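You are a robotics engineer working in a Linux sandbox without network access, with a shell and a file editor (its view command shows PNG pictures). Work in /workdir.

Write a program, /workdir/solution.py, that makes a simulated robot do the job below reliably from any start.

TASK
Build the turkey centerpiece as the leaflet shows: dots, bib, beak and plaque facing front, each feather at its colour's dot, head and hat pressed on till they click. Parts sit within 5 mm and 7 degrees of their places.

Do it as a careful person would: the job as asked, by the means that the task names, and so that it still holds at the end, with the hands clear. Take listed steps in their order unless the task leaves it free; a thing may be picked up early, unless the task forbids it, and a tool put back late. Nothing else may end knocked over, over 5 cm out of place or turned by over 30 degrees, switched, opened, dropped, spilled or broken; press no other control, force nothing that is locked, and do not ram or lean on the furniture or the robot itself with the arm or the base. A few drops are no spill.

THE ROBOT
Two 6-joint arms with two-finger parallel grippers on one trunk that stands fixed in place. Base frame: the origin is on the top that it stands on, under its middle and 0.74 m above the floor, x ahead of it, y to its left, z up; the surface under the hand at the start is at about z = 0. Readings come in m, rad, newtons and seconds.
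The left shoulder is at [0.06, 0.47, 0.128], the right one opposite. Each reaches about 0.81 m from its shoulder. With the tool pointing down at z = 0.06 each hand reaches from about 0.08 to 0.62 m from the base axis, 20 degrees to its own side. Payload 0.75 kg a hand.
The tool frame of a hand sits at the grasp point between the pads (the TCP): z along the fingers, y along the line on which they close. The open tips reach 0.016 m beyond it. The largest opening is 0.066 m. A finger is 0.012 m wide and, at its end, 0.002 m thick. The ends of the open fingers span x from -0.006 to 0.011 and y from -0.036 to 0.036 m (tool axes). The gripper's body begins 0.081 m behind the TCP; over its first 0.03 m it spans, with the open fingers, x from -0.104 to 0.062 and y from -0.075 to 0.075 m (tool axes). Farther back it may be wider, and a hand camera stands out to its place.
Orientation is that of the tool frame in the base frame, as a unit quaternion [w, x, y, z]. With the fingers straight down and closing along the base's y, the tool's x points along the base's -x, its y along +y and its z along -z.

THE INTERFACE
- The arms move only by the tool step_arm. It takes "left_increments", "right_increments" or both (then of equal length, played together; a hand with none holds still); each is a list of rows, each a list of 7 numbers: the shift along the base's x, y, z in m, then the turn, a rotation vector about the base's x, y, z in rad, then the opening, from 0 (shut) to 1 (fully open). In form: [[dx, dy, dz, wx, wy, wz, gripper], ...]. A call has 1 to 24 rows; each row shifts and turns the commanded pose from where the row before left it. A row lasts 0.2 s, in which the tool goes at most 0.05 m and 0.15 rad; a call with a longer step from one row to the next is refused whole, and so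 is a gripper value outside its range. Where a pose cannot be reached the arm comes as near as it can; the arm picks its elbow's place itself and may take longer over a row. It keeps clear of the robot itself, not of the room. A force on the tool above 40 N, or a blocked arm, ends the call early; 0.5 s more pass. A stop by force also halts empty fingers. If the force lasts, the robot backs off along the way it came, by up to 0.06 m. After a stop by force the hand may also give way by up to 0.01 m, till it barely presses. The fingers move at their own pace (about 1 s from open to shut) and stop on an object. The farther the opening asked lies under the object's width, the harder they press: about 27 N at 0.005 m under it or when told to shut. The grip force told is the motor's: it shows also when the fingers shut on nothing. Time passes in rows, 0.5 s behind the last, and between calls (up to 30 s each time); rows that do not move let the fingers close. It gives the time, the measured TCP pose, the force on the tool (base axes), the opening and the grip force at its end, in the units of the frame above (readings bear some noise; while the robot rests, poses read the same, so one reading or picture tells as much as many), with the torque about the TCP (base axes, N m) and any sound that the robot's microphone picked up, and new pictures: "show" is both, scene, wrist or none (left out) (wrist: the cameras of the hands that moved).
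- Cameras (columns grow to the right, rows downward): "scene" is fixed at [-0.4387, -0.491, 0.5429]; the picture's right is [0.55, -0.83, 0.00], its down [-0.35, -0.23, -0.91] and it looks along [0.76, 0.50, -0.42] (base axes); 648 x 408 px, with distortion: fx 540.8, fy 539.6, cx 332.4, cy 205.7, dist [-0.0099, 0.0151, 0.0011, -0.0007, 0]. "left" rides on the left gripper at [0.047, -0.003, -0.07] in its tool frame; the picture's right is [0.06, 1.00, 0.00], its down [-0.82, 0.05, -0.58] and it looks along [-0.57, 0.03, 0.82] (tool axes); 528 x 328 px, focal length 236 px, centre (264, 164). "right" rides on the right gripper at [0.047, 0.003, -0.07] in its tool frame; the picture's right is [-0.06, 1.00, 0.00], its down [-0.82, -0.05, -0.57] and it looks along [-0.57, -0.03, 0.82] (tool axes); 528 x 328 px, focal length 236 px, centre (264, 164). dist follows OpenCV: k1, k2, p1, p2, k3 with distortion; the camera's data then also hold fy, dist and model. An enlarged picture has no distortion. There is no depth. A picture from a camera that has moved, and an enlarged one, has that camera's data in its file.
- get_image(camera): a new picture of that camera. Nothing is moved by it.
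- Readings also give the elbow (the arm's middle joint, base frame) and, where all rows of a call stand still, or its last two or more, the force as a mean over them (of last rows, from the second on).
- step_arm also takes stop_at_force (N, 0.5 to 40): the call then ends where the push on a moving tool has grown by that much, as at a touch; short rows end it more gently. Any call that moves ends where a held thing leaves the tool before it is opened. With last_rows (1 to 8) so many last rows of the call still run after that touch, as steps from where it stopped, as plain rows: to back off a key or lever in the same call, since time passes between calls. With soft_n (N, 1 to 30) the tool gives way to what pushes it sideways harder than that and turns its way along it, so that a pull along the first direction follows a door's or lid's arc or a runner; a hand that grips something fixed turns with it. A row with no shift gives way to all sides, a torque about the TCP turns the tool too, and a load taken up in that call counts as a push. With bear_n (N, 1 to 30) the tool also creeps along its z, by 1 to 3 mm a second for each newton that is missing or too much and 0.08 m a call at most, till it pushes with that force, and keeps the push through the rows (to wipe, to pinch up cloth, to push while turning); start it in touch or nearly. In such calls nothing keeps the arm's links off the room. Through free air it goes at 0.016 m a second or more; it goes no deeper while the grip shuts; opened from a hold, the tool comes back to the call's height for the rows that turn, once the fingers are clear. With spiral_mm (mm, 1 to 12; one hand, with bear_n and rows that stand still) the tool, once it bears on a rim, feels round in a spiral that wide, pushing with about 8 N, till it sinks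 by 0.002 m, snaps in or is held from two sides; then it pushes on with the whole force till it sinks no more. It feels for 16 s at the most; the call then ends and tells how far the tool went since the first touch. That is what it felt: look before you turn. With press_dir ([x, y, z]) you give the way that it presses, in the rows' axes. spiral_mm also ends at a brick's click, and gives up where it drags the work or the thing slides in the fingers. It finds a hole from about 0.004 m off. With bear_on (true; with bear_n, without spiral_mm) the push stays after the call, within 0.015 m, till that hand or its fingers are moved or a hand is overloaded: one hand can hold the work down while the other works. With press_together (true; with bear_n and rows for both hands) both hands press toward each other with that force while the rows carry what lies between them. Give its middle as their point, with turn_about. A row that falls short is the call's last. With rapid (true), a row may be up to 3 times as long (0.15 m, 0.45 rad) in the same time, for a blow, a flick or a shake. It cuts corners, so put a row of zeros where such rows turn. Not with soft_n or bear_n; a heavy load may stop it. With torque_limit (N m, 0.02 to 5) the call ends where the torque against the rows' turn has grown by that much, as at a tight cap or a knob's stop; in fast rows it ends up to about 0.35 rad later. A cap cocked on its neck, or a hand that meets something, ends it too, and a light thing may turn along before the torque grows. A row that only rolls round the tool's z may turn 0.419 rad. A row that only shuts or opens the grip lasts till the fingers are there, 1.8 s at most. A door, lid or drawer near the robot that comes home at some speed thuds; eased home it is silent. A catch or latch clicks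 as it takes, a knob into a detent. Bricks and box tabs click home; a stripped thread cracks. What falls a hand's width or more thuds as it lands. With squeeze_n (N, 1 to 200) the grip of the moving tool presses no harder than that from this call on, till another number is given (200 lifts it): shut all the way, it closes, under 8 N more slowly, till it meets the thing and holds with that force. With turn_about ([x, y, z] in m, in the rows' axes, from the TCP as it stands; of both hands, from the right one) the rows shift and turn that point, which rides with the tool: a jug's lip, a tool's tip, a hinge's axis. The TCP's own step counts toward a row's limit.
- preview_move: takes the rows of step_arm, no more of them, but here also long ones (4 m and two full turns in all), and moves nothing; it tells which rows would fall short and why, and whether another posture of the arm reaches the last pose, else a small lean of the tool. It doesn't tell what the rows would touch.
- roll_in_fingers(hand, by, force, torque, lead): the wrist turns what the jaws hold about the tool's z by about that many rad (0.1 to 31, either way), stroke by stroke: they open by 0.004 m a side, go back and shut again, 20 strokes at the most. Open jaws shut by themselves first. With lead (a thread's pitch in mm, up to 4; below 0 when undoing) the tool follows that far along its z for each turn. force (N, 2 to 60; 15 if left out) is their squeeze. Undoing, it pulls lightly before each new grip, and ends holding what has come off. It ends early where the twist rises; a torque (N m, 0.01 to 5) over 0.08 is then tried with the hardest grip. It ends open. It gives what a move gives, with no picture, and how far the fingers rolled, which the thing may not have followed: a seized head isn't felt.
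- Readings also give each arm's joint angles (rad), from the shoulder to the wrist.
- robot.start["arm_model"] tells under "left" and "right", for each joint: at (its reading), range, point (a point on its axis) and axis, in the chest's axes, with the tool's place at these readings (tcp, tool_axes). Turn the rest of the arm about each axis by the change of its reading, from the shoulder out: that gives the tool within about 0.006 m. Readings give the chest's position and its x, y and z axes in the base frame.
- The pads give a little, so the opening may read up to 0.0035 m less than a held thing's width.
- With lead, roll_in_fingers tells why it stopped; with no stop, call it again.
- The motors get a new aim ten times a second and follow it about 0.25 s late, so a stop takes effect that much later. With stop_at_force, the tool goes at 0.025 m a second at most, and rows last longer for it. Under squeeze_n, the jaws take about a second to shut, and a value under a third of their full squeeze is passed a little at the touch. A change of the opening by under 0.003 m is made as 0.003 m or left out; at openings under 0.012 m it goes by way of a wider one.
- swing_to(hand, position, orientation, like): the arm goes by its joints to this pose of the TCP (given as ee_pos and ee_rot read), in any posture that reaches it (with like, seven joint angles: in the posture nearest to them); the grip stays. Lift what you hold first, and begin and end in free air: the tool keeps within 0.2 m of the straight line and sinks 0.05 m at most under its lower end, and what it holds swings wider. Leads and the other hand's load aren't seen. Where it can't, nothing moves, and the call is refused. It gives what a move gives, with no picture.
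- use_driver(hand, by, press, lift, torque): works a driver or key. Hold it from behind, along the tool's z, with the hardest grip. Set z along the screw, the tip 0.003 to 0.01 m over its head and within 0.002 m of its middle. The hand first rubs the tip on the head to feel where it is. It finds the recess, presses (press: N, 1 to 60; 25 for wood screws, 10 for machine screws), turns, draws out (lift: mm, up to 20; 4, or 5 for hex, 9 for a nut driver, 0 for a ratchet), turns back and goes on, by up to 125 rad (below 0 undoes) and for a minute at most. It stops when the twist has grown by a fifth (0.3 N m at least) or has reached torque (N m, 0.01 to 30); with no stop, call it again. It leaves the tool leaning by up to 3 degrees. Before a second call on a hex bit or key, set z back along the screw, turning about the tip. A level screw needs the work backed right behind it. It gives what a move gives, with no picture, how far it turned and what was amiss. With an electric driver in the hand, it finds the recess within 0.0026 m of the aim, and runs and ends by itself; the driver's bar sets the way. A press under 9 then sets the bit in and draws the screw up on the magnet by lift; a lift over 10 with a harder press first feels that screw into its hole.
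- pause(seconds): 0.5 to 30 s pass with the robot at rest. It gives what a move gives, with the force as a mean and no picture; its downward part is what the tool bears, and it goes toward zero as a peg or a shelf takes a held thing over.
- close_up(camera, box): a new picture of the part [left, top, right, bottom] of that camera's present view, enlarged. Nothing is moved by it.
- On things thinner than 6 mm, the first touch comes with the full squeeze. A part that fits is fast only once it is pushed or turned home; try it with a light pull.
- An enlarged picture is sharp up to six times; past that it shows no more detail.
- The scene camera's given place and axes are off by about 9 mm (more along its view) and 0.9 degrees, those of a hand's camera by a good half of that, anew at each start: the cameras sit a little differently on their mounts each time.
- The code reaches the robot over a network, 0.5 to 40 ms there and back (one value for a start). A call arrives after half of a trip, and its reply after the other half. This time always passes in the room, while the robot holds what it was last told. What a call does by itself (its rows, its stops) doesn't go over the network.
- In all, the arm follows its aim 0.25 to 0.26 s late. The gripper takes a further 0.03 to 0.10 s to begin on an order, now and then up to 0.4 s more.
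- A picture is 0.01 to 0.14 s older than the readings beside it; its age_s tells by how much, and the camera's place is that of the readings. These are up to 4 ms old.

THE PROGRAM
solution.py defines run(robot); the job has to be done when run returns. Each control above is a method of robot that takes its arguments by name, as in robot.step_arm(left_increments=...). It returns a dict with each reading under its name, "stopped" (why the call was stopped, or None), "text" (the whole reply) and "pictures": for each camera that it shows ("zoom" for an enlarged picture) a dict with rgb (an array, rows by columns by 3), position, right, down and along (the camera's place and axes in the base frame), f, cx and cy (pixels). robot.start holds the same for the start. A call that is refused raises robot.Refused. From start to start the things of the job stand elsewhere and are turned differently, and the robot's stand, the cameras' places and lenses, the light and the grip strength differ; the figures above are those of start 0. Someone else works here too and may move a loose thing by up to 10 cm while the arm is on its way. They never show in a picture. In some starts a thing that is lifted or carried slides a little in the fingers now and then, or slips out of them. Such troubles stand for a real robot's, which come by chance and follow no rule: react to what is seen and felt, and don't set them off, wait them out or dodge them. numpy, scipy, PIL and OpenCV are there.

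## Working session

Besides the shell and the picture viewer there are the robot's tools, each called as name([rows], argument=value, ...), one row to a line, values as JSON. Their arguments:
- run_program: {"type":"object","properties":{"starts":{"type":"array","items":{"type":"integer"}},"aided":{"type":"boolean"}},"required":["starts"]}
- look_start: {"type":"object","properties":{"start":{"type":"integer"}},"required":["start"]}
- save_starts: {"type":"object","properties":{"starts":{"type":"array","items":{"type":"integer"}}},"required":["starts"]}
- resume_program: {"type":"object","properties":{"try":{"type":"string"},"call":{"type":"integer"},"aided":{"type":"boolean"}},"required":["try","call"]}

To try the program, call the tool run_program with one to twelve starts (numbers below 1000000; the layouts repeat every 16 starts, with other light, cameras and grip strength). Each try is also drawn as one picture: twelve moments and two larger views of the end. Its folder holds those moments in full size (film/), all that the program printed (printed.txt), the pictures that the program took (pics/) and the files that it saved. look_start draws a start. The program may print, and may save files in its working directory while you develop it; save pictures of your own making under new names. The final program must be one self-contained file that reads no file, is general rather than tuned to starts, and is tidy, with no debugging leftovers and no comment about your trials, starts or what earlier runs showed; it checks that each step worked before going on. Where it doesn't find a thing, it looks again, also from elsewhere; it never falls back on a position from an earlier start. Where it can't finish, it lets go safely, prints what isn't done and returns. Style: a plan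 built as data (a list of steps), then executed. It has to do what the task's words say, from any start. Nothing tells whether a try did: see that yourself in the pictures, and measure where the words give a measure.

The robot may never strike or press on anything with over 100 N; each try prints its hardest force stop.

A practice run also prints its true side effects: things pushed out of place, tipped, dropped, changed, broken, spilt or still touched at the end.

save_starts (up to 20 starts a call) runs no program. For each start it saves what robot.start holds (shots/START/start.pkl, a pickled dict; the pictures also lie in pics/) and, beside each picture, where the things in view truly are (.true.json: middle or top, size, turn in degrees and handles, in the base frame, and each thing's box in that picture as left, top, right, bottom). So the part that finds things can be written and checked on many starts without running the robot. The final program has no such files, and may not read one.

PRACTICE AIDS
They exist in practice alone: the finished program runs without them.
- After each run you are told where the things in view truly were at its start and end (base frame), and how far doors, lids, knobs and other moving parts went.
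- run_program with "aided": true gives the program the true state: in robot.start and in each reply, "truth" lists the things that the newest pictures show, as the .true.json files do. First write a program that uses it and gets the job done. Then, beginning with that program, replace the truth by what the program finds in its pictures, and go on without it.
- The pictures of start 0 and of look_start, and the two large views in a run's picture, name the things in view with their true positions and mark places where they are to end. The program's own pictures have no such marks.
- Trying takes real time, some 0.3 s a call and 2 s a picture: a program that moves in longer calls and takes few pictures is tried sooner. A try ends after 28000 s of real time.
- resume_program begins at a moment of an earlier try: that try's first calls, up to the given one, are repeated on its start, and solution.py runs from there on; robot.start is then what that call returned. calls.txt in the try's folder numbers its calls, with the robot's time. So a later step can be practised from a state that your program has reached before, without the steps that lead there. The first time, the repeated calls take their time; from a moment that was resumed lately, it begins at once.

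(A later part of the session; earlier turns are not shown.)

```bash
cd /workdir && ls && wc -l src/*.py && cat build.sh && cat src/72_handling.py
```

```text
build.sh
dev
mont.py
pics
runs
shots
show_layouts.py
solution.py
src
start0
   115 src/10_geometry.py
   142 src/20_solids.py
   132 src/30_shapes.py
   266 src/40_vision.py
    19 src/42_paints.py
   212 src/50_arm.py
   226 src/60_room.py
    82 src/62_calibration.py
   277 src/64_search.py
    97 src/70_grips.py
   223 src/72_handling.py
    70 src/74_aligning.py
   276 src/76_seating.py
    55 src/77_pressing.py
   123 src/78_plinth.py
   102 src/80_plan.py
  2417 total
#!/bin/bash
# build.sh [dev files...]: solution.py = src + optional dev files
cd /workdir; cat src/*.py "$@" > solution.py; python3 -c "import ast;ast.parse(open('solution.py').read())"


# ---------------------------------------------------------------- taking, moving and letting go

def recheck(room, arm, thing, doubt):
    """Corrects a thing's pose by a look from where the arm is.
    A feather can only lean in the holder, so that is fitted first."""
    holder = room.things["holder"]
    shown = [thing, holder] if thing.base is holder else [thing]
    view = room.look(arm, np.vstack([carry(each.pose, each.shape.points) for each in shown]), 20)
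    if holder in shown and refit(room, view, holder, upright(doubt, 1 * DEG, 0.7 * doubt)):
        doubt = 1 * MM
    cov = lying(thing, thing.pose, doubt) if is_fallen(thing.pose) else upright(doubt, 3 * DEG)
    if not refit(room, view, thing, leaning(thing, doubt) if thing.kind == "feather" else cov):
        for each in shown:
            each.forget()
        raise Setback(f"the {thing.name} is not where it was")


def approach(room, arm, thing, tool, opening):
    """Brings the fingers to just short of a tool pose, given in the thing's frame, looking on the way."""
    room.park(arm.partner)
    arm.open_to(opening)
    room.go(arm, arm.reach(stand_off(thing.pose @ tool)))
    recheck(room, arm, thing, 4 * MM)
    arm.settle(stand_off(thing.pose @ tool), within=6 * MM)
    arm.glide(way_in(thing.pose @ tool)[1])
    recheck(room, arm, thing, 1.5 * MM)


def take(room, arm, thing, grip):
    """Shuts the fingers on a thing, and makes sure by their opening that they have it."""
    approach(room, arm, thing, grip.pose, grip.gape)
    arm.settle(thing.pose @ grip.pose)
    arm.open_to(0)
    arm.held, arm.hold, base = thing, grip, thing.base
    if base is None:
        thing.home = thing.pose
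    thing.put(arm.pose @ inverse(grip.pose), arm)
    if not arm.grips:
        let_go(arm, base)
        raise Setback(f"the fingers did not close on the {thing.name}")


def lift(arm):
    arm.glide(lifted(arm.held, arm.held.pose) @ inverse(arm.held.local))


def rock(arm, pose, angle):
    """Takes the held part to a pose, and rocks it all round about its foot."""
    poses = [pose @ turn(bearing(way, 0), min(way / 3, 1) * angle) for way in np.arange(0, 13, 0.5)]
    arm.follow([arm.reach(stop @ inverse(arm.held.local)) for stop in [*poses, pose]], touching=True)


def still_stands(room, arm, thing):
    view = room.look(arm, carry(thing.pose, thing.shape.points))
    doubt = shaky(view, thing.pose, 1.5 * MM, 0.4 * DEG) + upright(1 * MM, 0.5 * DEG)
    return room.sight(view, thing, doubt).support > 0.8


def draw_feather(room, arm):
    """Draws a feather out of the holder, upright so that it doesn't jam; rocks the holder off if it comes along."""
    feather, holder = arm.held, room.things["holder"]
    in_slot = feather.pose @ shift(z=SLOT_MIDDLE)
    feather.home = shift(z=in_slot[2, 3] - SLOT_MIDDLE) @ level(in_slot)
    if apart(feather.pose, feather.home)[1] > 3 * DEG:
        arm.glide(feather.home @ arm.hold.pose, 2.5 * MM, touching=True)
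    lift(arm)
    raised, shaken = arm.pose, 0
    while shaken < 3 and not still_stands(room, arm, holder):
        arm.glide(shift(z=-18 * MM) @ raised, 4 * MM, touching=True)
        rock(arm, feather.pose, 5 * DEG)
        arm.glide(raised, 4 * MM, touching=True)
        shaken += 1
    if shaken:
        holder.forget()
        raise Setback(f"the holder may have come along with the {feather.name}")


def level_ways(arm, goal):
    """Ways to a posture, as poses of the held part; those that keep it low and upright come first."""
    start, postures = arm.held.pose, sweep(arm.joints, goal, 16 * MM)
    track = np.array([arm.tool_at(joints) @ arm.held.local for joints in postures])
    end, tilts = track[-1], np.array([offset(level(pose), pose)[3:] for pose in track])
    climb = np.minimum(end[2, 3], end[2, 3] + 60 * MM - np.linalg.norm(track[:, :2, 3] - end[:2, 3], axis=1))
    bend = np.outer(np.sin(np.linspace(0, np.pi, len(track))), np.cross(unit(end[:3, 3] - start[:3, 3]), EZ))
    ways = itertools.product(range(50, 180, 20), range(-150, 151, 50), (0, 0.35, 0.7))
    for height, bulge, slant in sorted(ways, key=lambda way: way[0] + abs(way[1]) / 4 + 100 * way[2]):
        shares = np.clip(1.3 - travel(postures, goal) / (100 * MM), slant, 1)
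        steps = np.c_[bulge * MM * bend + np.outer(np.maximum(height * MM, climb), EZ), shares[:, None] * tilts]
        poses = [nudge(level(pose), step) for step, pose in zip(steps, track)]
        yield between(start, poses[0], 12 * MM) + poses[1:] + between(poses[-1], end, 12 * MM)


def bring(room, arm, tool):
    """Carries the held part through free air to a tool pose; low and upright, if it is one that can stand."""
    goal, hold = arm.reach(tool), inverse(arm.held.local)
    clear = room.posture_test(arm, goal, 0, 13 * MM)
    for poses in level_ways(arm, goal) if arm.held.kind != "feather" else ():
        path = [arm.joints_for(pose @ hold, -0.04) for pose in poses]
        if all(joints is not None for joints in path) and abs(np.diff([arm.joints, *path], axis=0)).max() < 0.4:
            if all(map(clear, room.random.permutation(path))):
                return arm.follow(np.array(path))
    room.go(arm, goal)


def draw_back(arm):
    for tool in way_in(arm.pose)[1::-1]:
        arm.glide(tool)


def let_go(arm, base=None):
    """Opens the fingers, leaves what they held to its new base, and draws back."""
    thing, arm.held = arm.held, None
    thing.put(thing.pose, base)
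    arm.open_to(arm.hold.gape)
    draw_back(arm)


def feel_down(arm, pose):
    """Lowers the held part towards a pose till something bears it; returns how far above the pose that was."""
    tool = pose @ inverse(arm.held.local)
    arm.settle(shift(z=40 * MM) @ tool)
    for height in np.arange(35, -13, -2.5) * MM:
        arm.glide(shift(z=height) @ tool, touching=True, push=1)
        if arm.pose[2, 3] > tool[2, 3] + height + 3.5 * MM:
            break
    arm.follow([arm.joints], touching=True, push=1)
    return arm.pose[2, 3] - tool[2, 3]


def set_down(room, arm, pose, holder=None):
    """Stands the held part at a pose on the table or in the holder, and lets go.
    It may have slid in the fingers, so the table is felt for, and a slot is also sought to both sides."""
    thing = arm.held
    bring(room, arm, shift(z=55 * MM) @ pose @ inverse(thing.local))
    asides, highest = ((0, 3, -3, 6, -6), 12) if holder else ((0,), 37)
    if not any(feel_down(arm, pose @ shift(x=aside * MM)) < highest * MM for aside in asides):
        raise Setback(f"something is in the way of putting the {thing.name} down")
    let_go(arm)
    thing.put(pose, holder)
    if is_fallen(thing.home):  # which side is its front may not have shown while it lay
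        thing.forget()
        find_missing(room)


def free_places(room, thing):
    """Poses on the table, picked at random, that leave room all round the thing; the nearest first."""
    obstacles, skin = Obstacles(room.standing([thing])), thing.shape.skin
    places = [shift(x, y) @ turn(EZ, yaw)
              for x, y, yaw in room.random.uniform((0.15, -0.4, -np.pi), (0.5, 0.3, np.pi), (1000, 3))]
    for place in sorted(places, key=lambda place: np.dot(apart(place, thing.pose), (1, 0.06))):
        if (obstacles.gap(carry(shift(z=30 * MM) @ place, skin)) > 29 * MM
                and obstacles.gap(carry(place, skin[skin[:, 2] > 15 * MM])) > 15 * MM):
            yield place


def put_back(room, arm, elsewhere=False):
    """Stands the held part where it came from, or else at a free place."""
    thing = arm.held
    if thing.kind == "feather" and not elsewhere:
        return set_down(room, arm, thing.home, room.things["holder"])
    for place in itertools.chain([] if elsewhere or is_fallen(thing.home) else [thing.home], free_places(room, thing)):
        if best_of(room, thing, [(arm, arm.hold, way_in(shift(z=5 * MM) @ place @ inverse(thing.local)))]):
            return set_down(room, arm, place)
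    raise Setback(f"there is no place to put the {thing.name} down")


def empty_hands(room):
    for arm in room.arms:
        if arm.held:
            put_back(room, arm, elsewhere=room.setbacks > 3)


def stopover(room, thing, goals, depth):
    """A way to carry a part to a free place on the table from which a hand can take it on to one of the goals."""
    for place in free_places(room, thing):
        if best_of(room, thing, ways_to_carry(room, thing, place, goals, depth)):
            option = best_of(room, thing, ways_to_carry(room, thing, thing.pose, [place], 0))
            if option:
                return option
    raise Setback(f"no hand can carry the {thing.name} to its place")


def way_to_right(room, thing):
    """A way to stand a fallen part up at a free place, or else to lay it down so that this can be done."""
    places, as_it_lies = list(itertools.islice(free_places(room, thing), 80)), shift(*-thing.middle[:2]) @ thing.pose
    handier = (place @ as_it_lies for place in places
               if best_of(room, thing, ways_to_carry(room, thing, place @ as_it_lies, [place], 0)))
    for goal in itertools.chain(places, handier):
        option = best_of(room, thing, ways_to_carry(room, thing, thing.pose, [goal], 0))
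        if option:
            return option
    raise Setback(f"no hand can stand the {thing.name} up")


def pick_up(room, thing, goals, depth):
    """Takes a part by a hold that lets it be set at one of the goals. Returns the arm and that goal.
    A part that has fallen over, or that no one hold will do for, is first stood elsewhere."""
    if thing.base in room.arms:
        arm = thing.base
        eases = [arm.ease(goal @ inverse(thing.local)) for goal in goals]
        if arm.grips and max(eases) > 0 and room.setbacks != 3 and not is_fallen(thing.home):
            return arm, goals[np.argmax(eases)]
        put_back(room, arm)
    for _ in range(3):
        if is_fallen(thing.pose):
            arm, grip, _, goal = way_to_right(room, thing)
            take(room, arm, thing, grip)
            lift(arm)
            set_down(room, arm, goal)
    for _ in range(0 if is_fallen(thing.pose) else 3):
        direct = best_of(room, thing, ways_to_carry(room, thing, thing.pose, goals, depth))
        if direct is None and thing.kind == "feather":
            break
        arm, grip, _, goal = direct or stopover(room, thing, goals, depth)
        in_holder = thing.base is room.things["holder"]
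        take(room, arm, thing, grip)
        draw_feather(room, arm) if in_holder else lift(arm)
        if direct:
            return arm, goal
        set_down(room, arm, goal)
    raise Setback(f"no hand can carry the {thing.name} to its place")
```

```bash
cd /workdir && cat src/80_plan.py && cat dev/topple.py && cat dev/hooks.py dev/full.py
```

```text
# ---------------------------------------------------------------- the plan, and carrying it out

TRIES_PER_STEP = 6


@dataclass
class Step:
    job: str
    action: object
    seat: Seat = None

    def do(self, room):
        self.action(room, self.seat) if self.seat else self.action(room)


def mend(room, steps):
    """Finds what has been lost, and does afresh those of the steps whose part is no longer in its place."""
    for step in steps:
        if step.seat:
            find_missing(room)
        if step.seat and not step.seat.holds(room):
            empty_hands(room)
            step.do(room)


def inspect(room):
    """Looks the turkey over, part by part."""
    plinth = room.things["plinth"]
    arm = go_and_see(room, plinth, plinth.pose, [], (35, 45), frontal=True)
    confirm_plinth(room, arm)
    for seat in SEATS:
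        examine(room, seat, arm)
    amiss = [seat.part for seat in SEATS if not seat.holds(room)]
    if amiss:
        raise Setback("out of place: " + ", ".join(amiss))


def clear_hands(room):
    """Puts down whatever is still held, and takes the hands away from the work."""
    empty_hands(room)
    for arm in room.arms:
        room.park(arm)


PLAN = [
    Step("learn how the arms and cameras err", calibrate),
    Step("find the kit", find_missing),
    Step("turn the plinth to where both hands reach it", place_plinth),
    Step("stand the fan in the plinth", mount, FAN),
    *[Step(f"put the {seat.part} in at its dot", mount, seat) for seat in FEATHERS],
    Step("stand the body in the plinth", mount, BODY),
    Step("set the head on", mount, HEAD),
    Step("press the head home", press_head, HEAD),
    Step("set the hat on", mount, HAT),
    Step("press the hat home", press_hat, HAT),
    Step("stand the plaque in the plinth", mount, PLAQUE),
    Step("look the turkey over", inspect),
    Step("take the hands away", clear_hands),
]


def free_hands(room):
    """After a setback: notes what has slipped away, and gets the hands out of the work, the empty ones first."""
    for arm in sorted(room.arms, key=lambda arm: arm.held is not None):
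        if arm.held and arm.opening < 0.3 * arm.hold.width:
            arm.held.forget()
            arm.held = None
        with suppress(Setback):
            if arm.margins(arm.joints, room.obstacles(arm), arm.opening)[0] < 8 * MM:
                lift(arm) if arm.held else draw_back(arm)
        with suppress(Setback):
            arm.take_command()
            if not arm.held and room.calibrated:
                room.park(arm)


def carry_out(room, step, done=()):
    """Does one step, afresh after each setback, once all that was done before holds; tells whether it got done."""
    for room.setbacks in range(TRIES_PER_STEP):
        try:
            mend(room, done)
            step.do(room)
            return True
        except (Setback, ValueError) as setback:  # the latter comes of a search or a fit with nothing to go by
            print(f"Setback at '{step.job}': {setback}.")
            free_hands(room)
    return False


def run(robot):
    room, done = Room(robot), []
    *building, leaving = PLAN
    for step in building:
        if not carry_out(room, step, done):
            break
        done.append(step)
    undone = building[len(done):]
    if not carry_out(room, leaving):
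        undone.append(leaving)
    print("Not done: " + "; ".join(step.job for step in undone) if undone else "The turkey is built.")
# dev: lets the body fall over on purpose, then has the program right it
RNG=np.random.default_rng(5)
def topple(room):
    find_missing(room);body=room.things['body']
    if is_fallen(body.pose): return
    if body.base not in room.arms:
        arm,grip=hold_in_place(room,body,GRIPS['body']);take(room,arm,body,grip);lift(arm)
    arm=body.base;ob=room.obstacles(arm)
    for _ in range(200):
        tool=nudge(body.pose,np.r_[0,0,-8*MM,bearing(RNG.uniform(0,6.3),0)*33*DEG])@inverse(body.local)
        q=arm.joints_for(tool,.05)
        if q is not None and arm.margins(q,ob,WIDE_OPEN)[0]>6*MM: break
    arm.glide(tool);arm.held=None;body.forget();arm.open_to(WIDE_OPEN);draw_back(arm);room.look(arm);print('toppled',t2('body'))
def right(room):
    find_missing(room);body=room.things['body'];print('  found tilt %.0f'%np.degrees(np.arccos(min(1,body.pose[2,2]))),t2('body'))
    arm,_=pick_up(room,body,BODY.goals(room),BODY.depth);room.look(arm);print('  held',t2('body'),'believed yaw %.0f'%(heading(body.pose)/DEG))
def back(room): empty_hands(room)
PLAN[:]=[*PLAN[:3],*[Step('topple',topple),Step('right',right),Step('back',back)]*2,Step('topple',topple),Step('body',mount,BODY),PLAN[-1]]
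logged(G_,'identify_fallen',lambda r,room,t,g:(' fallen?',g[:2,3],r,t2('body')))
def dump(): _dump()


# ======== dev hooks
import pickle, time
np.set_printoptions(precision=2, suppress=True, linewidth=220)
DEV = dict(views=[], calls=0, truth={}, log=[], t0=time.time())
NAMES = {'turkey plinth':'plinth','tail fan':'fan','turkey body':'body','turkey head':'head','pilgrim hat':'hat','thanks plaque':'plaque','feather holder':'holder','turkey leaflet':'leaflet'}
LOG = open('dev.txt', 'w')
def say(*a):
    print('[%d]' % DEV['calls'], *a, file=LOG, flush=True)
def note_truth(r):
    for t in r.get('truth', []) or []:
        DEV['truth'][NAMES.get(t['name'], t['name'])] = t
class Spy:
    def __init__(s, robot):
        s.r = robot; s.start = DEV["start"] = robot.start; s.Refused = robot.Refused; note_truth(robot.start)
    def __getattr__(s, n):
        f = getattr(s.r, n)
        def call(**a):
            r = f(**a); DEV['calls'] += 1; DEV['last'] = r; note_truth(r)
            if 'left_ft_force' in r: DEV['felt'] = r
            DEV['log'].append((n, a, {k: v for k, v in r.items() if k not in ('pictures', 'text')}))
            return r
        return call
def true_pose(name):
    t = DEV['truth'][name]
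    P = shift(*t['centre'][:2], t['foot_top_z'][0]) @ turn(EZ, t['yaw'] * DEG)
    return P @ shift(y=5 * MM) if name == 'head' else P
_look = Room.look
def look(self, arm, *a, **k):
    v = _look(self, arm, *a, **k)
    v.rec = dict(call=DEV['calls'], side=arm.side, camera=v.camera, gains=arm.gains, f=v.focal, cx=v.picture['cx'], cy=v.picture['cy'], joints=arm.joints,
                 things={n: t.pose for n, t in self.things.items() if t.known}, arms=[(b.opening, [p for _, p in b.parts()]) for b in self.arms], fits=[],
                 truth=DEV['last'].get('truth'), why=DEV.get('why'))
    DEV['views'].append(v.rec)
    return v
Room.look = look
_sight = Room.sight
def sight(self, view, thing, cov, pose=None):
    f = _sight(self, view, thing, cov, pose); p = thing.pose if pose is None else pose
    view.rec['fits'].append((thing.name, p, cov, f.pose, f.cov, f.support, f.noise)); e = offset(p, f.pose)
    if not DEV.get('quiet'): say('   sight', thing.name, view.rec['side'], 'sup %.2f' % f.support, e[:3] / MM, e[3:] / DEG)
    return f
Room.sight = sight
_follow=Arm.follow
def follow(arm,path,touching=False,push=0.):
    q0,sag=arm.joints,arm.sag;h=_follow(arm,path,touching,push)
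    DEV.setdefault('moves',[]).append(dict(call=DEV['calls'],side=arm.side,q0=q0,path=path,q=arm.joints,sag=sag,touching=touching,held=arm.held and arm.held.kind));return h
Arm.follow=follow
def dump():
    pickle.dump(DEV.get('moves'),open('moves.pkl','wb'))
    pickle.dump(DEV['views'], open('views.pkl', 'wb')); pickle.dump((DEV['log'], DEV['truth']), open('log.pkl', 'wb'))
    say('cpu %.0f s, wall %.0f s' % (time.process_time(), time.time() - DEV['t0']))
run2=run
def run(robot):
    try: run2(Spy(robot))
    except Setback as e: say('SETBACK', e); print('SETBACK', e)
    finally: dump()
# dev: logging around the real program
DEV['quiet']=1
def t2(n):
    t=DEV['truth'].get(n)
    return '%s %s y%s t%s'%(n.split()[0],[round(1000*x) for x in t['centre']],t['yaw'],t['tilt']) if t else ''
def mm(e): return np.r_[e[:3]/MM,e[3:]/DEG].round(1)
def logged(owner,name,after=None,before=None):
    f=owner[name] if isinstance(owner,dict) else getattr(owner,name)
    def g(*a,**k):
        if before: say(*before(*a,**k))
        try: r=f(*a,**k)
        except Setback as e:
            if not getattr(e,'said',0): say('!! SETBACK in',name,':',e);e.said=1
            raise
        if after: say(*after(r,*a,**k))
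        return r
    owner.__setitem__(name,g) if isinstance(owner,dict) else setattr(owner,name,g)
G_=globals()
logged(G_,'carry_out',before=lambda room,step,*a:('== %s'%step.job,'t %.0f cpu %.0f'%(DEV.get('felt',{}).get('t',0),time.process_time())))
logged(G_,'identify',lambda r,room,t,g:(' identify',t.name,g[:2,3],r,'sup %.2f'%(DEV['views'][-1]['fits'][-1][5] if DEV['views'][-1]['fits'] else -1)))
logged(G_,'take',lambda r,room,arm,t,g:(' took',t.name,arm.side,'lean %.0f op %.1f'%(np.degrees(np.arccos(-g.pose[2,2])),arm.opening/MM)))
logged(G_,'recheck',lambda r,room,arm,t,d:('   recheck',*['sup %.2f %s'%(f[5],mm(offset(*f[1:4:2]))) for f in DEV['views'][-1]['fits'][-2:]],'lean %.1f/%s'%(np.degrees(np.arccos(min(1,t.pose[2,2]))),DEV['truth'].get(t.name,{}).get('tilt'))))
logged(G_,'set_down',lambda r,room,arm,p,*a:(' set down',p[:2,3]))
logged(G_,'feel_down',lambda r,arm,p:('   felt %.1f'%(r/MM),DEV['felt'][arm.side+'_ft_force'],t2(arm.held.name)))
logged(G_,'slide',before=lambda room,t,path:(' slide',len(path),mm(offset(t.pose,path[-1]))[[0,1,5]],'to',path[-1][:2,3]))
logged(G_,'track_plinth',lambda r,room,arm,*a:('   plinth sup %.2f'%DEV['views'][-1]['fits'][-1][5],mm(offset(*DEV['views'][-1]['fits'][-1][1:4:2]))[[0,1,5]]))
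logged(G_,'examine',lambda r,room,seat,*a,**k:(' examine',seat.part,mm(seat.miss(room)),t2(seat.part)))
logged(G_,'bear_down',lambda r,room,arm,tool:(' bear',r,arm.side,mm(offset(tool,arm.pose))[:3]))
logged(Step,'do');logged(G_,'free_hands');logged(G_,'put_back',before=lambda room,arm,**k:(' put back',arm.held.name))
for c in(Seating,PegSeating): logged(c,'insert',lambda r,s:(' insert',s.part.kind,'IN' if r else 'OUT',mm(s.seat.miss(s.room)),t2(s.part.name)))
logged(PegSeating,'base_follows',lambda r,s:('   follows',r,t2(s.base.name)))
logged(PegSeating,'line_up',lambda r,s,*a:('   lined',r,(s.miss/MM).round(1),t2(s.part.name),t2(s.base.name)))
_glook=Gauge.look
def glook(g,arm):
    p=g.part.pose;n=g.looks;_glook(g,arm);R=p[:3,:3];e=offset(p,g.part.pose);F=DEV['views'][-1]['fits']
    say('   cmp',arm.side[0],'sup',*['%.2f'%f[5] for f in F],mm(np.r_[e[:3]@R,e[3:]@R]),'' if g.looks>n else 'UNCOUNTED')
Gauge.look=glook
_dump=dump
def dump():
    try:
        P={'plinth':true_pose('plinth')};T=Room(type('R',(),dict(start=DEV['start']))).things;out=[];bad=0
        for s in SEATS:
            P[s.part]=G=P[s.base]@s.pose;t=DEV['truth'][s.part];d=(np.array(t['centre'])-carry(G,T[s.part].shape.centre))@G[:3,:3]/MM
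            lean=abs(COLOURS.index(s.part.split()[0])-3)*20 if 'feather' in s.part else 0
            y=0 if s.part=='hat' else (t['yaw']-heading(G)/DEG+180/s.turns)%(360/s.turns)-180/s.turns
            ok=np.linalg.norm(d)<5 and abs(y)<7 and abs(t['tilt']-lean)<7;bad+=not ok
            out.append('%s%s %.1f/%.0f/%d'%('' if ok else '**',s.part[:3],np.linalg.norm(d),y,t['tilt']-lean))
        say('VERDICT','BAD' if bad else 'OK',*out);print('BAD' if bad else 'OK',*out)
    except KeyError as e: say('no truth',e)
    _dump()
_bring=bring
def bring(room,arm,tool):
    n=len(DEV['moves']);_bring(room,arm,tool);P=[arm.tool_at(q)@arm.held.local for m in DEV['moves'][n:] if m['side']==arm.side for q in m['path']]
    if P and arm.held.kind!='feather': say(' bring',arm.held.kind,'n',len(P),'z %d'%(1000*np.median([p[2,3] for p in P])),'tilt %d'%np.median([np.degrees(np.arccos(min(1,p[2,2]))) for p in P]))
logged(G_,'still_stands',lambda r,room,arm,base:('   stands',r,*['%.2f'%f[5] for f in DEV['views'][-1]['fits']],mm(offset(*DEV['views'][-1]['fits'][-1][1:4:2])),t2(base.name),t2(arm.held.name)))
```

```bash
cd /workdir && cat src/64_search.py src/70_grips.py
```

```text
# ---------------------------------------------------------------- finding things

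TURNS_TO_TRY = {"plinth": 2, "fan": 2, "plaque": 2, "body": 72, "head": 72}
# The ways in which the body can lie: on its belly and either its foot or its neck.
FALLEN = [shift(z=25 * MM) @ turn(EX, tilt * DEG) @ turn(EZ, roll * DEG) @ shift(z=-39 * MM)
          for tilt in (77, 97) for roll in range(0, 360, 90)]


def upright(place, angle, height=1 * MM):
    """Covariance of the pose of a thing that stands on the table."""
    return spread([place, place, height], [0.4 * DEG, 0.4 * DEG, angle])


def leaning(feather, place):
    """Covariance of the pose of a feather that stands in a slot."""
    to_foot = lever(-SLOT_MIDDLE * feather.pose[:3, 2])
    return to_foot @ spread(place, np.array([4, 4, 1]) * DEG, feather.pose[:3, :3]) @ to_foot.T


def lying(body, pose, place):
    """Covariance of the pose of the body when it has fallen over."""
    to_foot = lever(pose[:3, 3] - carry(pose, body.shape.centre))
    rocking = spread(0, np.array([3, 3, 15]) * DEG, pose[:3, :3])
    return to_foot @ (upright(place, 2.5 * DEG * place / MM, 1.5 * MM) + rocking) @ to_foot.T


def refit(room, view, thing, cov):
    """Corrects a known thing's pose by a view; tells whether it was seen."""
    found = room.sight(view, thing, cov)
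    if found.support > 0.55:
        thing.put(found.pose, thing.base)
    return found.support > 0.55


def paint_map(room, view, thing):
    """For every other pixel: 1 where it looks like the thing, -1 where not, 0 where something known is in the way."""
    tones, coarse = tone(view.colours(pixel_grid(view, 2), 0.8)), pixel_grid(view, 6)
    like = np.max([likeness(tones, solid.paint) for solid in thing.shape.solids if solid.paint != "any"], axis=0)
    like = like / (like + likeness(tones, "table") + 0.2)
    gaps = np.ones((2 * int(30 * thing.shape.radius) + 1,) * 2, np.uint8)
    like = cv2.morphologyEx(like, cv2.MORPH_CLOSE, gaps)
    if thing.kind == "leaflet":
        printed = cv2.morphologyEx(tones[..., 0], cv2.MORPH_BLACKHAT, np.ones((7, 7), np.uint8)) / 0.15
        like *= cv2.morphologyEx(np.clip(printed - 0.5, 0, 1), cv2.MORPH_CLOSE, gaps)
    depth = trace(view, coarse.reshape(-1, 2), room.standing([thing]) + view.arms)[0].reshape(coarse.shape[:2])
    hidden = cv2.dilate(cv2.resize(np.isfinite(depth).astype(np.uint8), like.shape[::-1]), np.ones((5, 5), np.uint8))
    return np.where(hidden, 0, 2.5 * like - 1)


def covered(view, chart, points):
    """The paint map's values at each row of points, weighted by the area of the picture that each stands for."""
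    pixels, depth = view.project(points)
    x, y = np.moveaxis(pixels - pixels.mean(1, keepdims=True), -1, 0)
    area = np.sqrt(np.maximum(x.var(1) * y.var(1) - (x * y).mean(1) ** 2, 0))
    share = np.maximum(depth, 0.1) ** -3
    share *= np.minimum(area, 8000)[:, None] / 100 / share.mean(1, keepdims=True)
    return share * cv2.remap(chart, (pixels / 2 - 0.5).astype(np.float32), None, cv2.INTER_LINEAR)


def spot(room, views, thing, allowed, rest=np.eye(4)):
    """The pose on the table at which the thing, resting so, covers most of its own colours in the views, or None.
    allowed tells which of an array of places come into question. A leaflet is taken to face the robot."""
    shape, maps = thing.shape, [paint_map(room, view, thing) for view in views]
    probes = carry(rest, shape.probes)

    def scores(trials):
        places = (trials[:, :1] + 1j * trials[:, 1:2]) + np.exp(1j * trials[:, 2:]) * (probes[:, :2] @ [1, 1j])
        points = np.stack(np.broadcast_arrays(places.real, places.imag, probes[:, 2]), -1)
        values = np.hstack([covered(view, chart, points) for view, chart in zip(views, maps)])
        readable = (thing.kind != "leaflet") | (np.sin(trials[:, 2] - np.arctan2(trials[:, 1], trials[:, 0])) < -0.3)
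        return np.where(allowed(trials[:, :2]) & readable, values.sum(1) / (abs(values).sum(1) + 10) ** 0.3, -1)

    seeds = np.vstack([view.table_points(pixel_grid(view, 2)[chart > 0.2], carry(rest, shape.centre)[2])
                       for view, chart in zip(views, maps)])
    seeds = seeds[allowed(seeds[:, :2])]
    if len(seeds) < 10:
        return None
    for width, count in ((1, 4000), (0.6, 2000), (0.3, 1000), (0.12, 700), (0.05, 500)):
        scatter = np.array([shape.radius / 3, shape.radius / 3, 3 * width]) * width
        trials = seeds[room.random.integers(len(seeds), size=count)] + room.random.normal(size=(count, 3)) * scatter
        merits = scores(trials)
        seeds = trials[np.argsort(-merits)[:count // 40]]
    return shift(*seeds[0, :2]) @ turn(EZ, seeds[0, 2]) if merits.max() > 2 else None


def survey(room):
    """Whole pictures from above that between them show all of the table; other ones at each call."""
    places = box(range(40, 700, 40), range(-560, 580, 40), (20,))
    wanted, views = np.ones(len(places)), []

    def clarity(view):
        return in_sight(view, places, view.arms) / (1 + (cdist(places, [view.camera[:3, 3]])[:, 0] / 0.55) ** 6)

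    for arm in room.free_arms:
        room.park(arm.partner)
        side = np.sign(arm.shoulder[1, 3])
        postures = [joints for target in box((200, 450), (100 * side, 420 * side), (0,))
                    for joints in room.viewpoints(arm, target, (0.43,), (65, 80))]
        postures = room.clear_postures(arm, room.random.permutation(postures), arm.partner.parts())
        postures = list(itertools.islice(postures, 80))
        shown = np.array([clarity(room.bare_view(arm, joints)) for joints in postures])
        for _ in range(4):
            best = (shown @ wanted / (1 + 0.3 * travel(arm.joints, postures))).argmax()
            room.peer(arm, postures[best])
            views.append(room.look(arm))
            wanted *= 1 - 0.7 * shown[best]
    return views


def go_and_see(room, thing, pose, tried, elevations=(45, 58, 72), frontal=False):
    """Takes a free hand to where its camera shows a thing at this pose well, and returns that arm.
    It shuns the directions in tried, and adds the new one."""
    middle, marks, reach = carry(pose, thing.shape.centre), carry(pose, thing.shape.probes), 0.2 + thing.shape.radius
    flat = thing.kind in ("fan", "plaque", "holder", "feather")
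    others, ranked, best = room.standing(room.load_of(thing)), [], (-np.inf,)
    for arm in room.free_arms:
        for joints in room.viewpoints(arm, middle, (reach, reach + 0.06, reach + 0.12), elevations):
            away = (arm.tool_at(joints) @ arm.mount)[:3, 3] - middle
            facing = -unit(away) @ pose[:3, 1]
            merit = (2 * facing if frontal else flat * abs(facing)) - 2 * np.linalg.norm(away) + room.whim()
            merit -= 0.3 * travel(arm.joints, joints) + sum(np.exp(4 * (unit(away) @ way - 1)) for way in tried)
            ranked.append((merit, arm, joints, unit(away)))
    obstacles = {arm: Obstacles([*others, (thing.shape, pose), *arm.partner.parts(arm.partner.rest)])
                 for arm in room.arms}
    for merit, arm, joints, way in sorted(ranked, key=lambda entry: -entry[0]):
        if merit > best[0] and arm.is_clear(joints, obstacles[arm], room.floor):
            view = room.bare_view(arm, joints)
            merit -= 2 * np.mean(~in_sight(view, marks, others + view.arms[:3]))
            best = max(best, (merit, arm, joints, way), key=lambda entry: entry[0])
    if len(best) == 1:
        raise Setback(f"no hand can get a view of the {thing.name}")
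    _, arm, joints, way = best
    tried.append(way)
    room.park(arm.partner)
    room.peer(arm, joints)
    return arm


def around(guess):
    return lambda places: cdist(places, [guess[:2, 3]])[:, 0] < 0.13


def recognise(room, view, thing, guess):
    """The best fit of a standing thing to a whole view, anywhere near the guess; None if nothing there is like it."""
    rough = spot(room, [view], thing, around(guess))
    if rough is None:
        return None
    doubt = upright(2 * MM + thing.shape.radius / 12, 8 * DEG)
    doubt += shaky(view, rough, 1 * MM, (0.4 if room.calibrated else 3) * DEG)
    fits = [fit(view, thing.shape, rough @ turn(EZ, angle * DEG), doubt, room.scenery([thing]))
            for angle in ((0, -15, 15, 90) if thing.kind in ("plinth", "holder", "leaflet") else (0,))]
    return max(fits, key=lambda found: found.support)


def identify(room, thing, guess):
    """Has a close look at where a thing seems to be. Tells whether it is there, and if so puts it down as known."""
    turns, readable = TURNS_TO_TRY.get(thing.kind, 1), thing.kind == "leaflet"
    tried, unsure = [], 0
    while len(tried) < 2 + min(unsure, 3):
        arm = go_and_see(room, thing, guess, tried, frontal=readable)
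        found = recognise(room, room.look(arm), thing, guess)
        if found is None:
            return False
        view = room.look(arm, carry(found.pose, thing.shape.points), 20)
        found = room.sight(view, thing, upright(2 * MM, 2 * DEG) + shaky(view, guess, 0, 0.3 * DEG), found.pose)
        sure = True
        if len(room.load_of(thing)) > 1:
            found.pose = min(found.pose, found.pose @ turn(EZ, np.pi), key=lambda pose: apart(pose, thing.last_seen)[1])
        elif turns > 1:
            pose, sure = face_front(view, thing.shape, found.pose, room.scenery([thing]), turns)
            found = room.sight(view, thing, upright(2 * MM, (10 if turns > 2 else 2) * DEG), pose)
        if sure and found.support > (0.85 if readable else 0.6):
            thing.put(level(found.pose))
            return True
        if found.support > 0.45:
            guess, unsure = level(found.pose), unsure + 1
    return False


def identify_fallen(room, body, guess):
    """Tells whether the body has fallen over where it seems to be, and if so puts it down as known."""
    tried = []
    for _ in range(2):
        arm = go_and_see(room, body, guess, tried, (60, 75))
        guess = spot(room, [room.look(arm)], body, around(guess), FALLEN[0])
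        if guess is None:
            return False
        view = room.look(arm, carry(guess @ FALLEN[0], body.shape.points), 20)
        poses = [guess @ turn(EZ, angle) @ rest for angle in (0, np.pi) for rest in FALLEN]
        found = max((room.sight(view, body, lying(body, pose, 4 * MM), pose) for pose in poses),
                    key=lambda found: found.support)
        if found.support > 0.6:
            body.put(found.pose)
            return True
    return False


def find(room, thing, views):
    """Finds a thing near where it last was, or else in the views of the whole table, which it renews if need be."""
    def is_at(guess):
        return identify(room, thing, guess) or thing.kind == "body" and identify_fallen(room, thing, guess)

    if thing.last_seen is not None and is_at(level(thing.last_seen)):
        return
    refuted = [(9, 9)]
    for _ in range(2):
        views[:] = views or survey(room)
        for _ in range(4):
            guess = spot(room, views, thing, lambda places: on_table(places) & (cdist(places, refuted).min(1) > 0.08))
            if guess is None:
                break
            if is_at(guess):
                return
            refuted.append(guess[:2, 3])
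        views.clear()
    raise Setback(f"the {thing.name} is nowhere to be seen")


def find_feathers(room, feathers):
    """Finds which slot of the holder each of the feathers stands in, and how it leans."""
    holder, tried = room.things["holder"], []
    blade = box((-7, 0, 7), (0,), range(50, 105, 9))
    while feathers:
        if len(tried) == 4:
            holder.forget()
            raise Setback(f"the {feathers[0].name} is not in the holder")
        arm = go_and_see(room, holder, holder.pose, tried, (50, 60))
        view = room.look(arm, carry(holder.pose, box((-120, 120), (-65, 65), (0, 125))))
        doubt = (1.5 if refit(room, view, holder, upright(3 * MM, 1 * DEG, 2 * MM)) else 3) * MM
        options = []
        for pose in (holder.pose, holder.pose @ turn(EZ, np.pi)):
            slots = [pose @ shift(x, y, 6 * MM) for x, y in HOLDER_SLOTS]
            tones = tone(view.colours(view.project(np.array([carry(slot, blade) for slot in slots]))[0]))
            match = np.array([likeness(tones, feather.shape.solids[0].paint).mean(1) for feather in feathers])
            places = linear_sum_assignment(-match)[1]
            options.append((match[range(len(feathers)), places].sum(), [slots[place] for place in places]))
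        for feather, slot in zip(feathers, max(options, key=lambda option: option[0])[1]):
            feather.put(slot, holder)
        for feather in feathers:
            if not refit(room, view, feather, leaning(feather, doubt)):
                feather.forget()
        feathers = [feather for feather in feathers if not feather.known]


def find_missing(room):
    """Finds all that isn't known, the big things first."""
    views = []
    for thing in room.things.values():
        if thing.local is None and thing.kind != "feather":
            find(room, thing, views)
        if thing.kind == "holder":
            feathers = [room.things[f"{colour} feather"] for colour in COLOURS]
            find_feathers(room, [feather for feather in feathers if feather.local is None])


def calibrate(room):
    """Learns how each arm's readings err, from looks at its own fingers and at the plinth."""
    plinth, sightings = room.things["plinth"], []
    for arm in room.arms:
        room.rise(arm)
    for arm in room.arms:
        room.park(arm.partner)
        postures = room.viewpoints(arm, np.array([0.3, 0.15 * np.sign(arm.shoulder[1, 3]), 0]), (0.42,), (75,))
        room.go(arm, min(room.clear_postures(arm, postures, arm.partner.parts()), key=lambda q: travel(q, arm.joints)))
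        room.look(arm)
        sightings += sight_fingers(room, arm)
    adjust(room, sightings)
    find(room, plinth, [])
    for arm in sorted(room.arms, key=lambda arm: -travel(arm.joints, arm.rest)):
        room.park(arm.partner)
        sight_plinth(room, arm, sightings)
    if np.percentile(abs(adjust(room, sightings)), 90) > 3:
        plinth.forget()
        raise Setback("the looks at the plinth do not agree")
    room.calibrated = True


# ---------------------------------------------------------------- where to hold a part

ALL_ROUND = range(0, 360, 15)
FACES = (90, 270)
HEAD_FLATS = (15, 165, 195, 345)  # the head has twelve sides, and rolls in a grip on its corners
FINGER_ROOM = 8 * MM


@dataclass
class Grip:
    """The tool's pose in a part's frame, the part's width there, and how much this hold is to be shunned."""
    pose: np.ndarray
    width: float
    fault: float

    @property
    def gape(self):
        return min(self.width + 2 * FINGER_ROOM, WIDE_OPEN)


def pinches(point, width, azimuths, lean, overlap, fault=0.0):
    """Grips that close level on a point, the fingers leaning by up to so many degrees
    and their tips reaching overlap beyond it. Lengths are in millimetres."""
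    grips = []
    for azimuth, angle in itertools.product(azimuths, range(-lean, lean + 1, 10)):
        across = bearing(azimuth * DEG, 0)
        along = carry(turn(across, angle * DEG), -EZ)
        pose = pointing(along, across, np.array(point) * MM) @ shift(-3 * MM, 0, (overlap - 16) * MM)
        grips.append(Grip(pose, width * MM, fault + (angle / 90) ** 2))
    return grips


GRIPS = {
    "plinth": pinches((0, 29.2, 28), 33.5, FACES, 20, 4) + pinches((0, -35, 28), 37, FACES, 20, 4, 0.3),
    "fan": pinches((0, 0, 62), 18.6, FACES, 40, 12),
    "feather": pinches((0, 0, 88), 7.1, FACES, 50, 12),
    "body": pinches((0, 0, 39), 52, ALL_ROUND, 90, 11),
    "head": pinches((0, 0, 16), 37, HEAD_FLATS, 50, 8),
    "hat": pinches((0, 0, 15), 25.3, ALL_ROUND, 50, 6),
    "plaque": [grip for x in (-45, -30, 0, 30, 45) for grip in pinches((x, 0, 27), 12, FACES, 50, 6, abs(x) / 150)],
}


def stand_off(tool):
    """Where the tool waits before it goes in, and after it has let go."""
    return shift(z=15 * MM) @ tool @ shift(z=-47 * MM)


def way_in(tool):
    return [stand_off(tool), tool @ shift(z=-22 * MM), tool]


def lifted(thing, pose):
    """Where a part is once it has been drawn straight out of whatever it stands in."""
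    return pose @ shift(z=45 * MM) if thing.kind == "feather" else shift(z=30 * MM) @ pose


def best_of(room, thing, options):
    """The best option that the arm can reach with room to spare, or None.
    An option is (arm, grip, the tool poses that it takes, ...)."""
    obstacles, ranked, best = Obstacles(room.standing([thing])), [], (-np.inf, None)
    for option in options:
        arm, grip, tools = option[:3]
        postures = (arm.joints_for(tool, 0.03) for tool in tools)
        postures = list(itertools.takewhile(lambda joints: joints is not None, postures))
        if len(postures) == len(tools):
            ranked.append((4 * min(0.25, *map(leeway, postures)) - grip.fault + room.whim(), postures, option))
    for merit, postures, option in sorted(ranked, key=lambda entry: -entry[0]):
        if merit + 1 <= best[0]:
            break
        gap = 12 * MM
        for joints in postures:
            if gap > 2.5 * MM:
                gap = min(gap, option[0].margins(joints, obstacles, option[1].gape)[0])
        if gap > 2.5 * MM and merit + gap / (12 * MM) > best[0]:
            best = merit + gap / (12 * MM), option
    return best[1]


def hold_in_place(room, thing, grips):
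    """The arm and the grip with which best to take hold of a thing that is to stay where it is."""
    option = best_of(room, thing, [(arm, grip, way_in(thing.pose @ grip.pose)) for arm in room.arms for grip in grips])
    if option is None:
        raise Setback(f"no hand can get at the {thing.name}")
    return option[:2]


def ways_to_carry(room, thing, start, goals, depth):
    """Options for taking a thing at one pose and setting it down at any of the goals, so deep."""
    for arm, grip in itertools.product(room.arms, GRIPS[thing.kind]):
        taking = [lifted(thing, start) @ grip.pose, *way_in(start @ grip.pose)]
        if all(arm.joints_for(tool, 0.03) is not None for tool in taking):
            for goal in goals:
                above = goal @ shift(z=depth + 20 * MM) @ grip.pose
                yield arm, grip, [above, *way_in(goal @ grip.pose), *taking], goal
```

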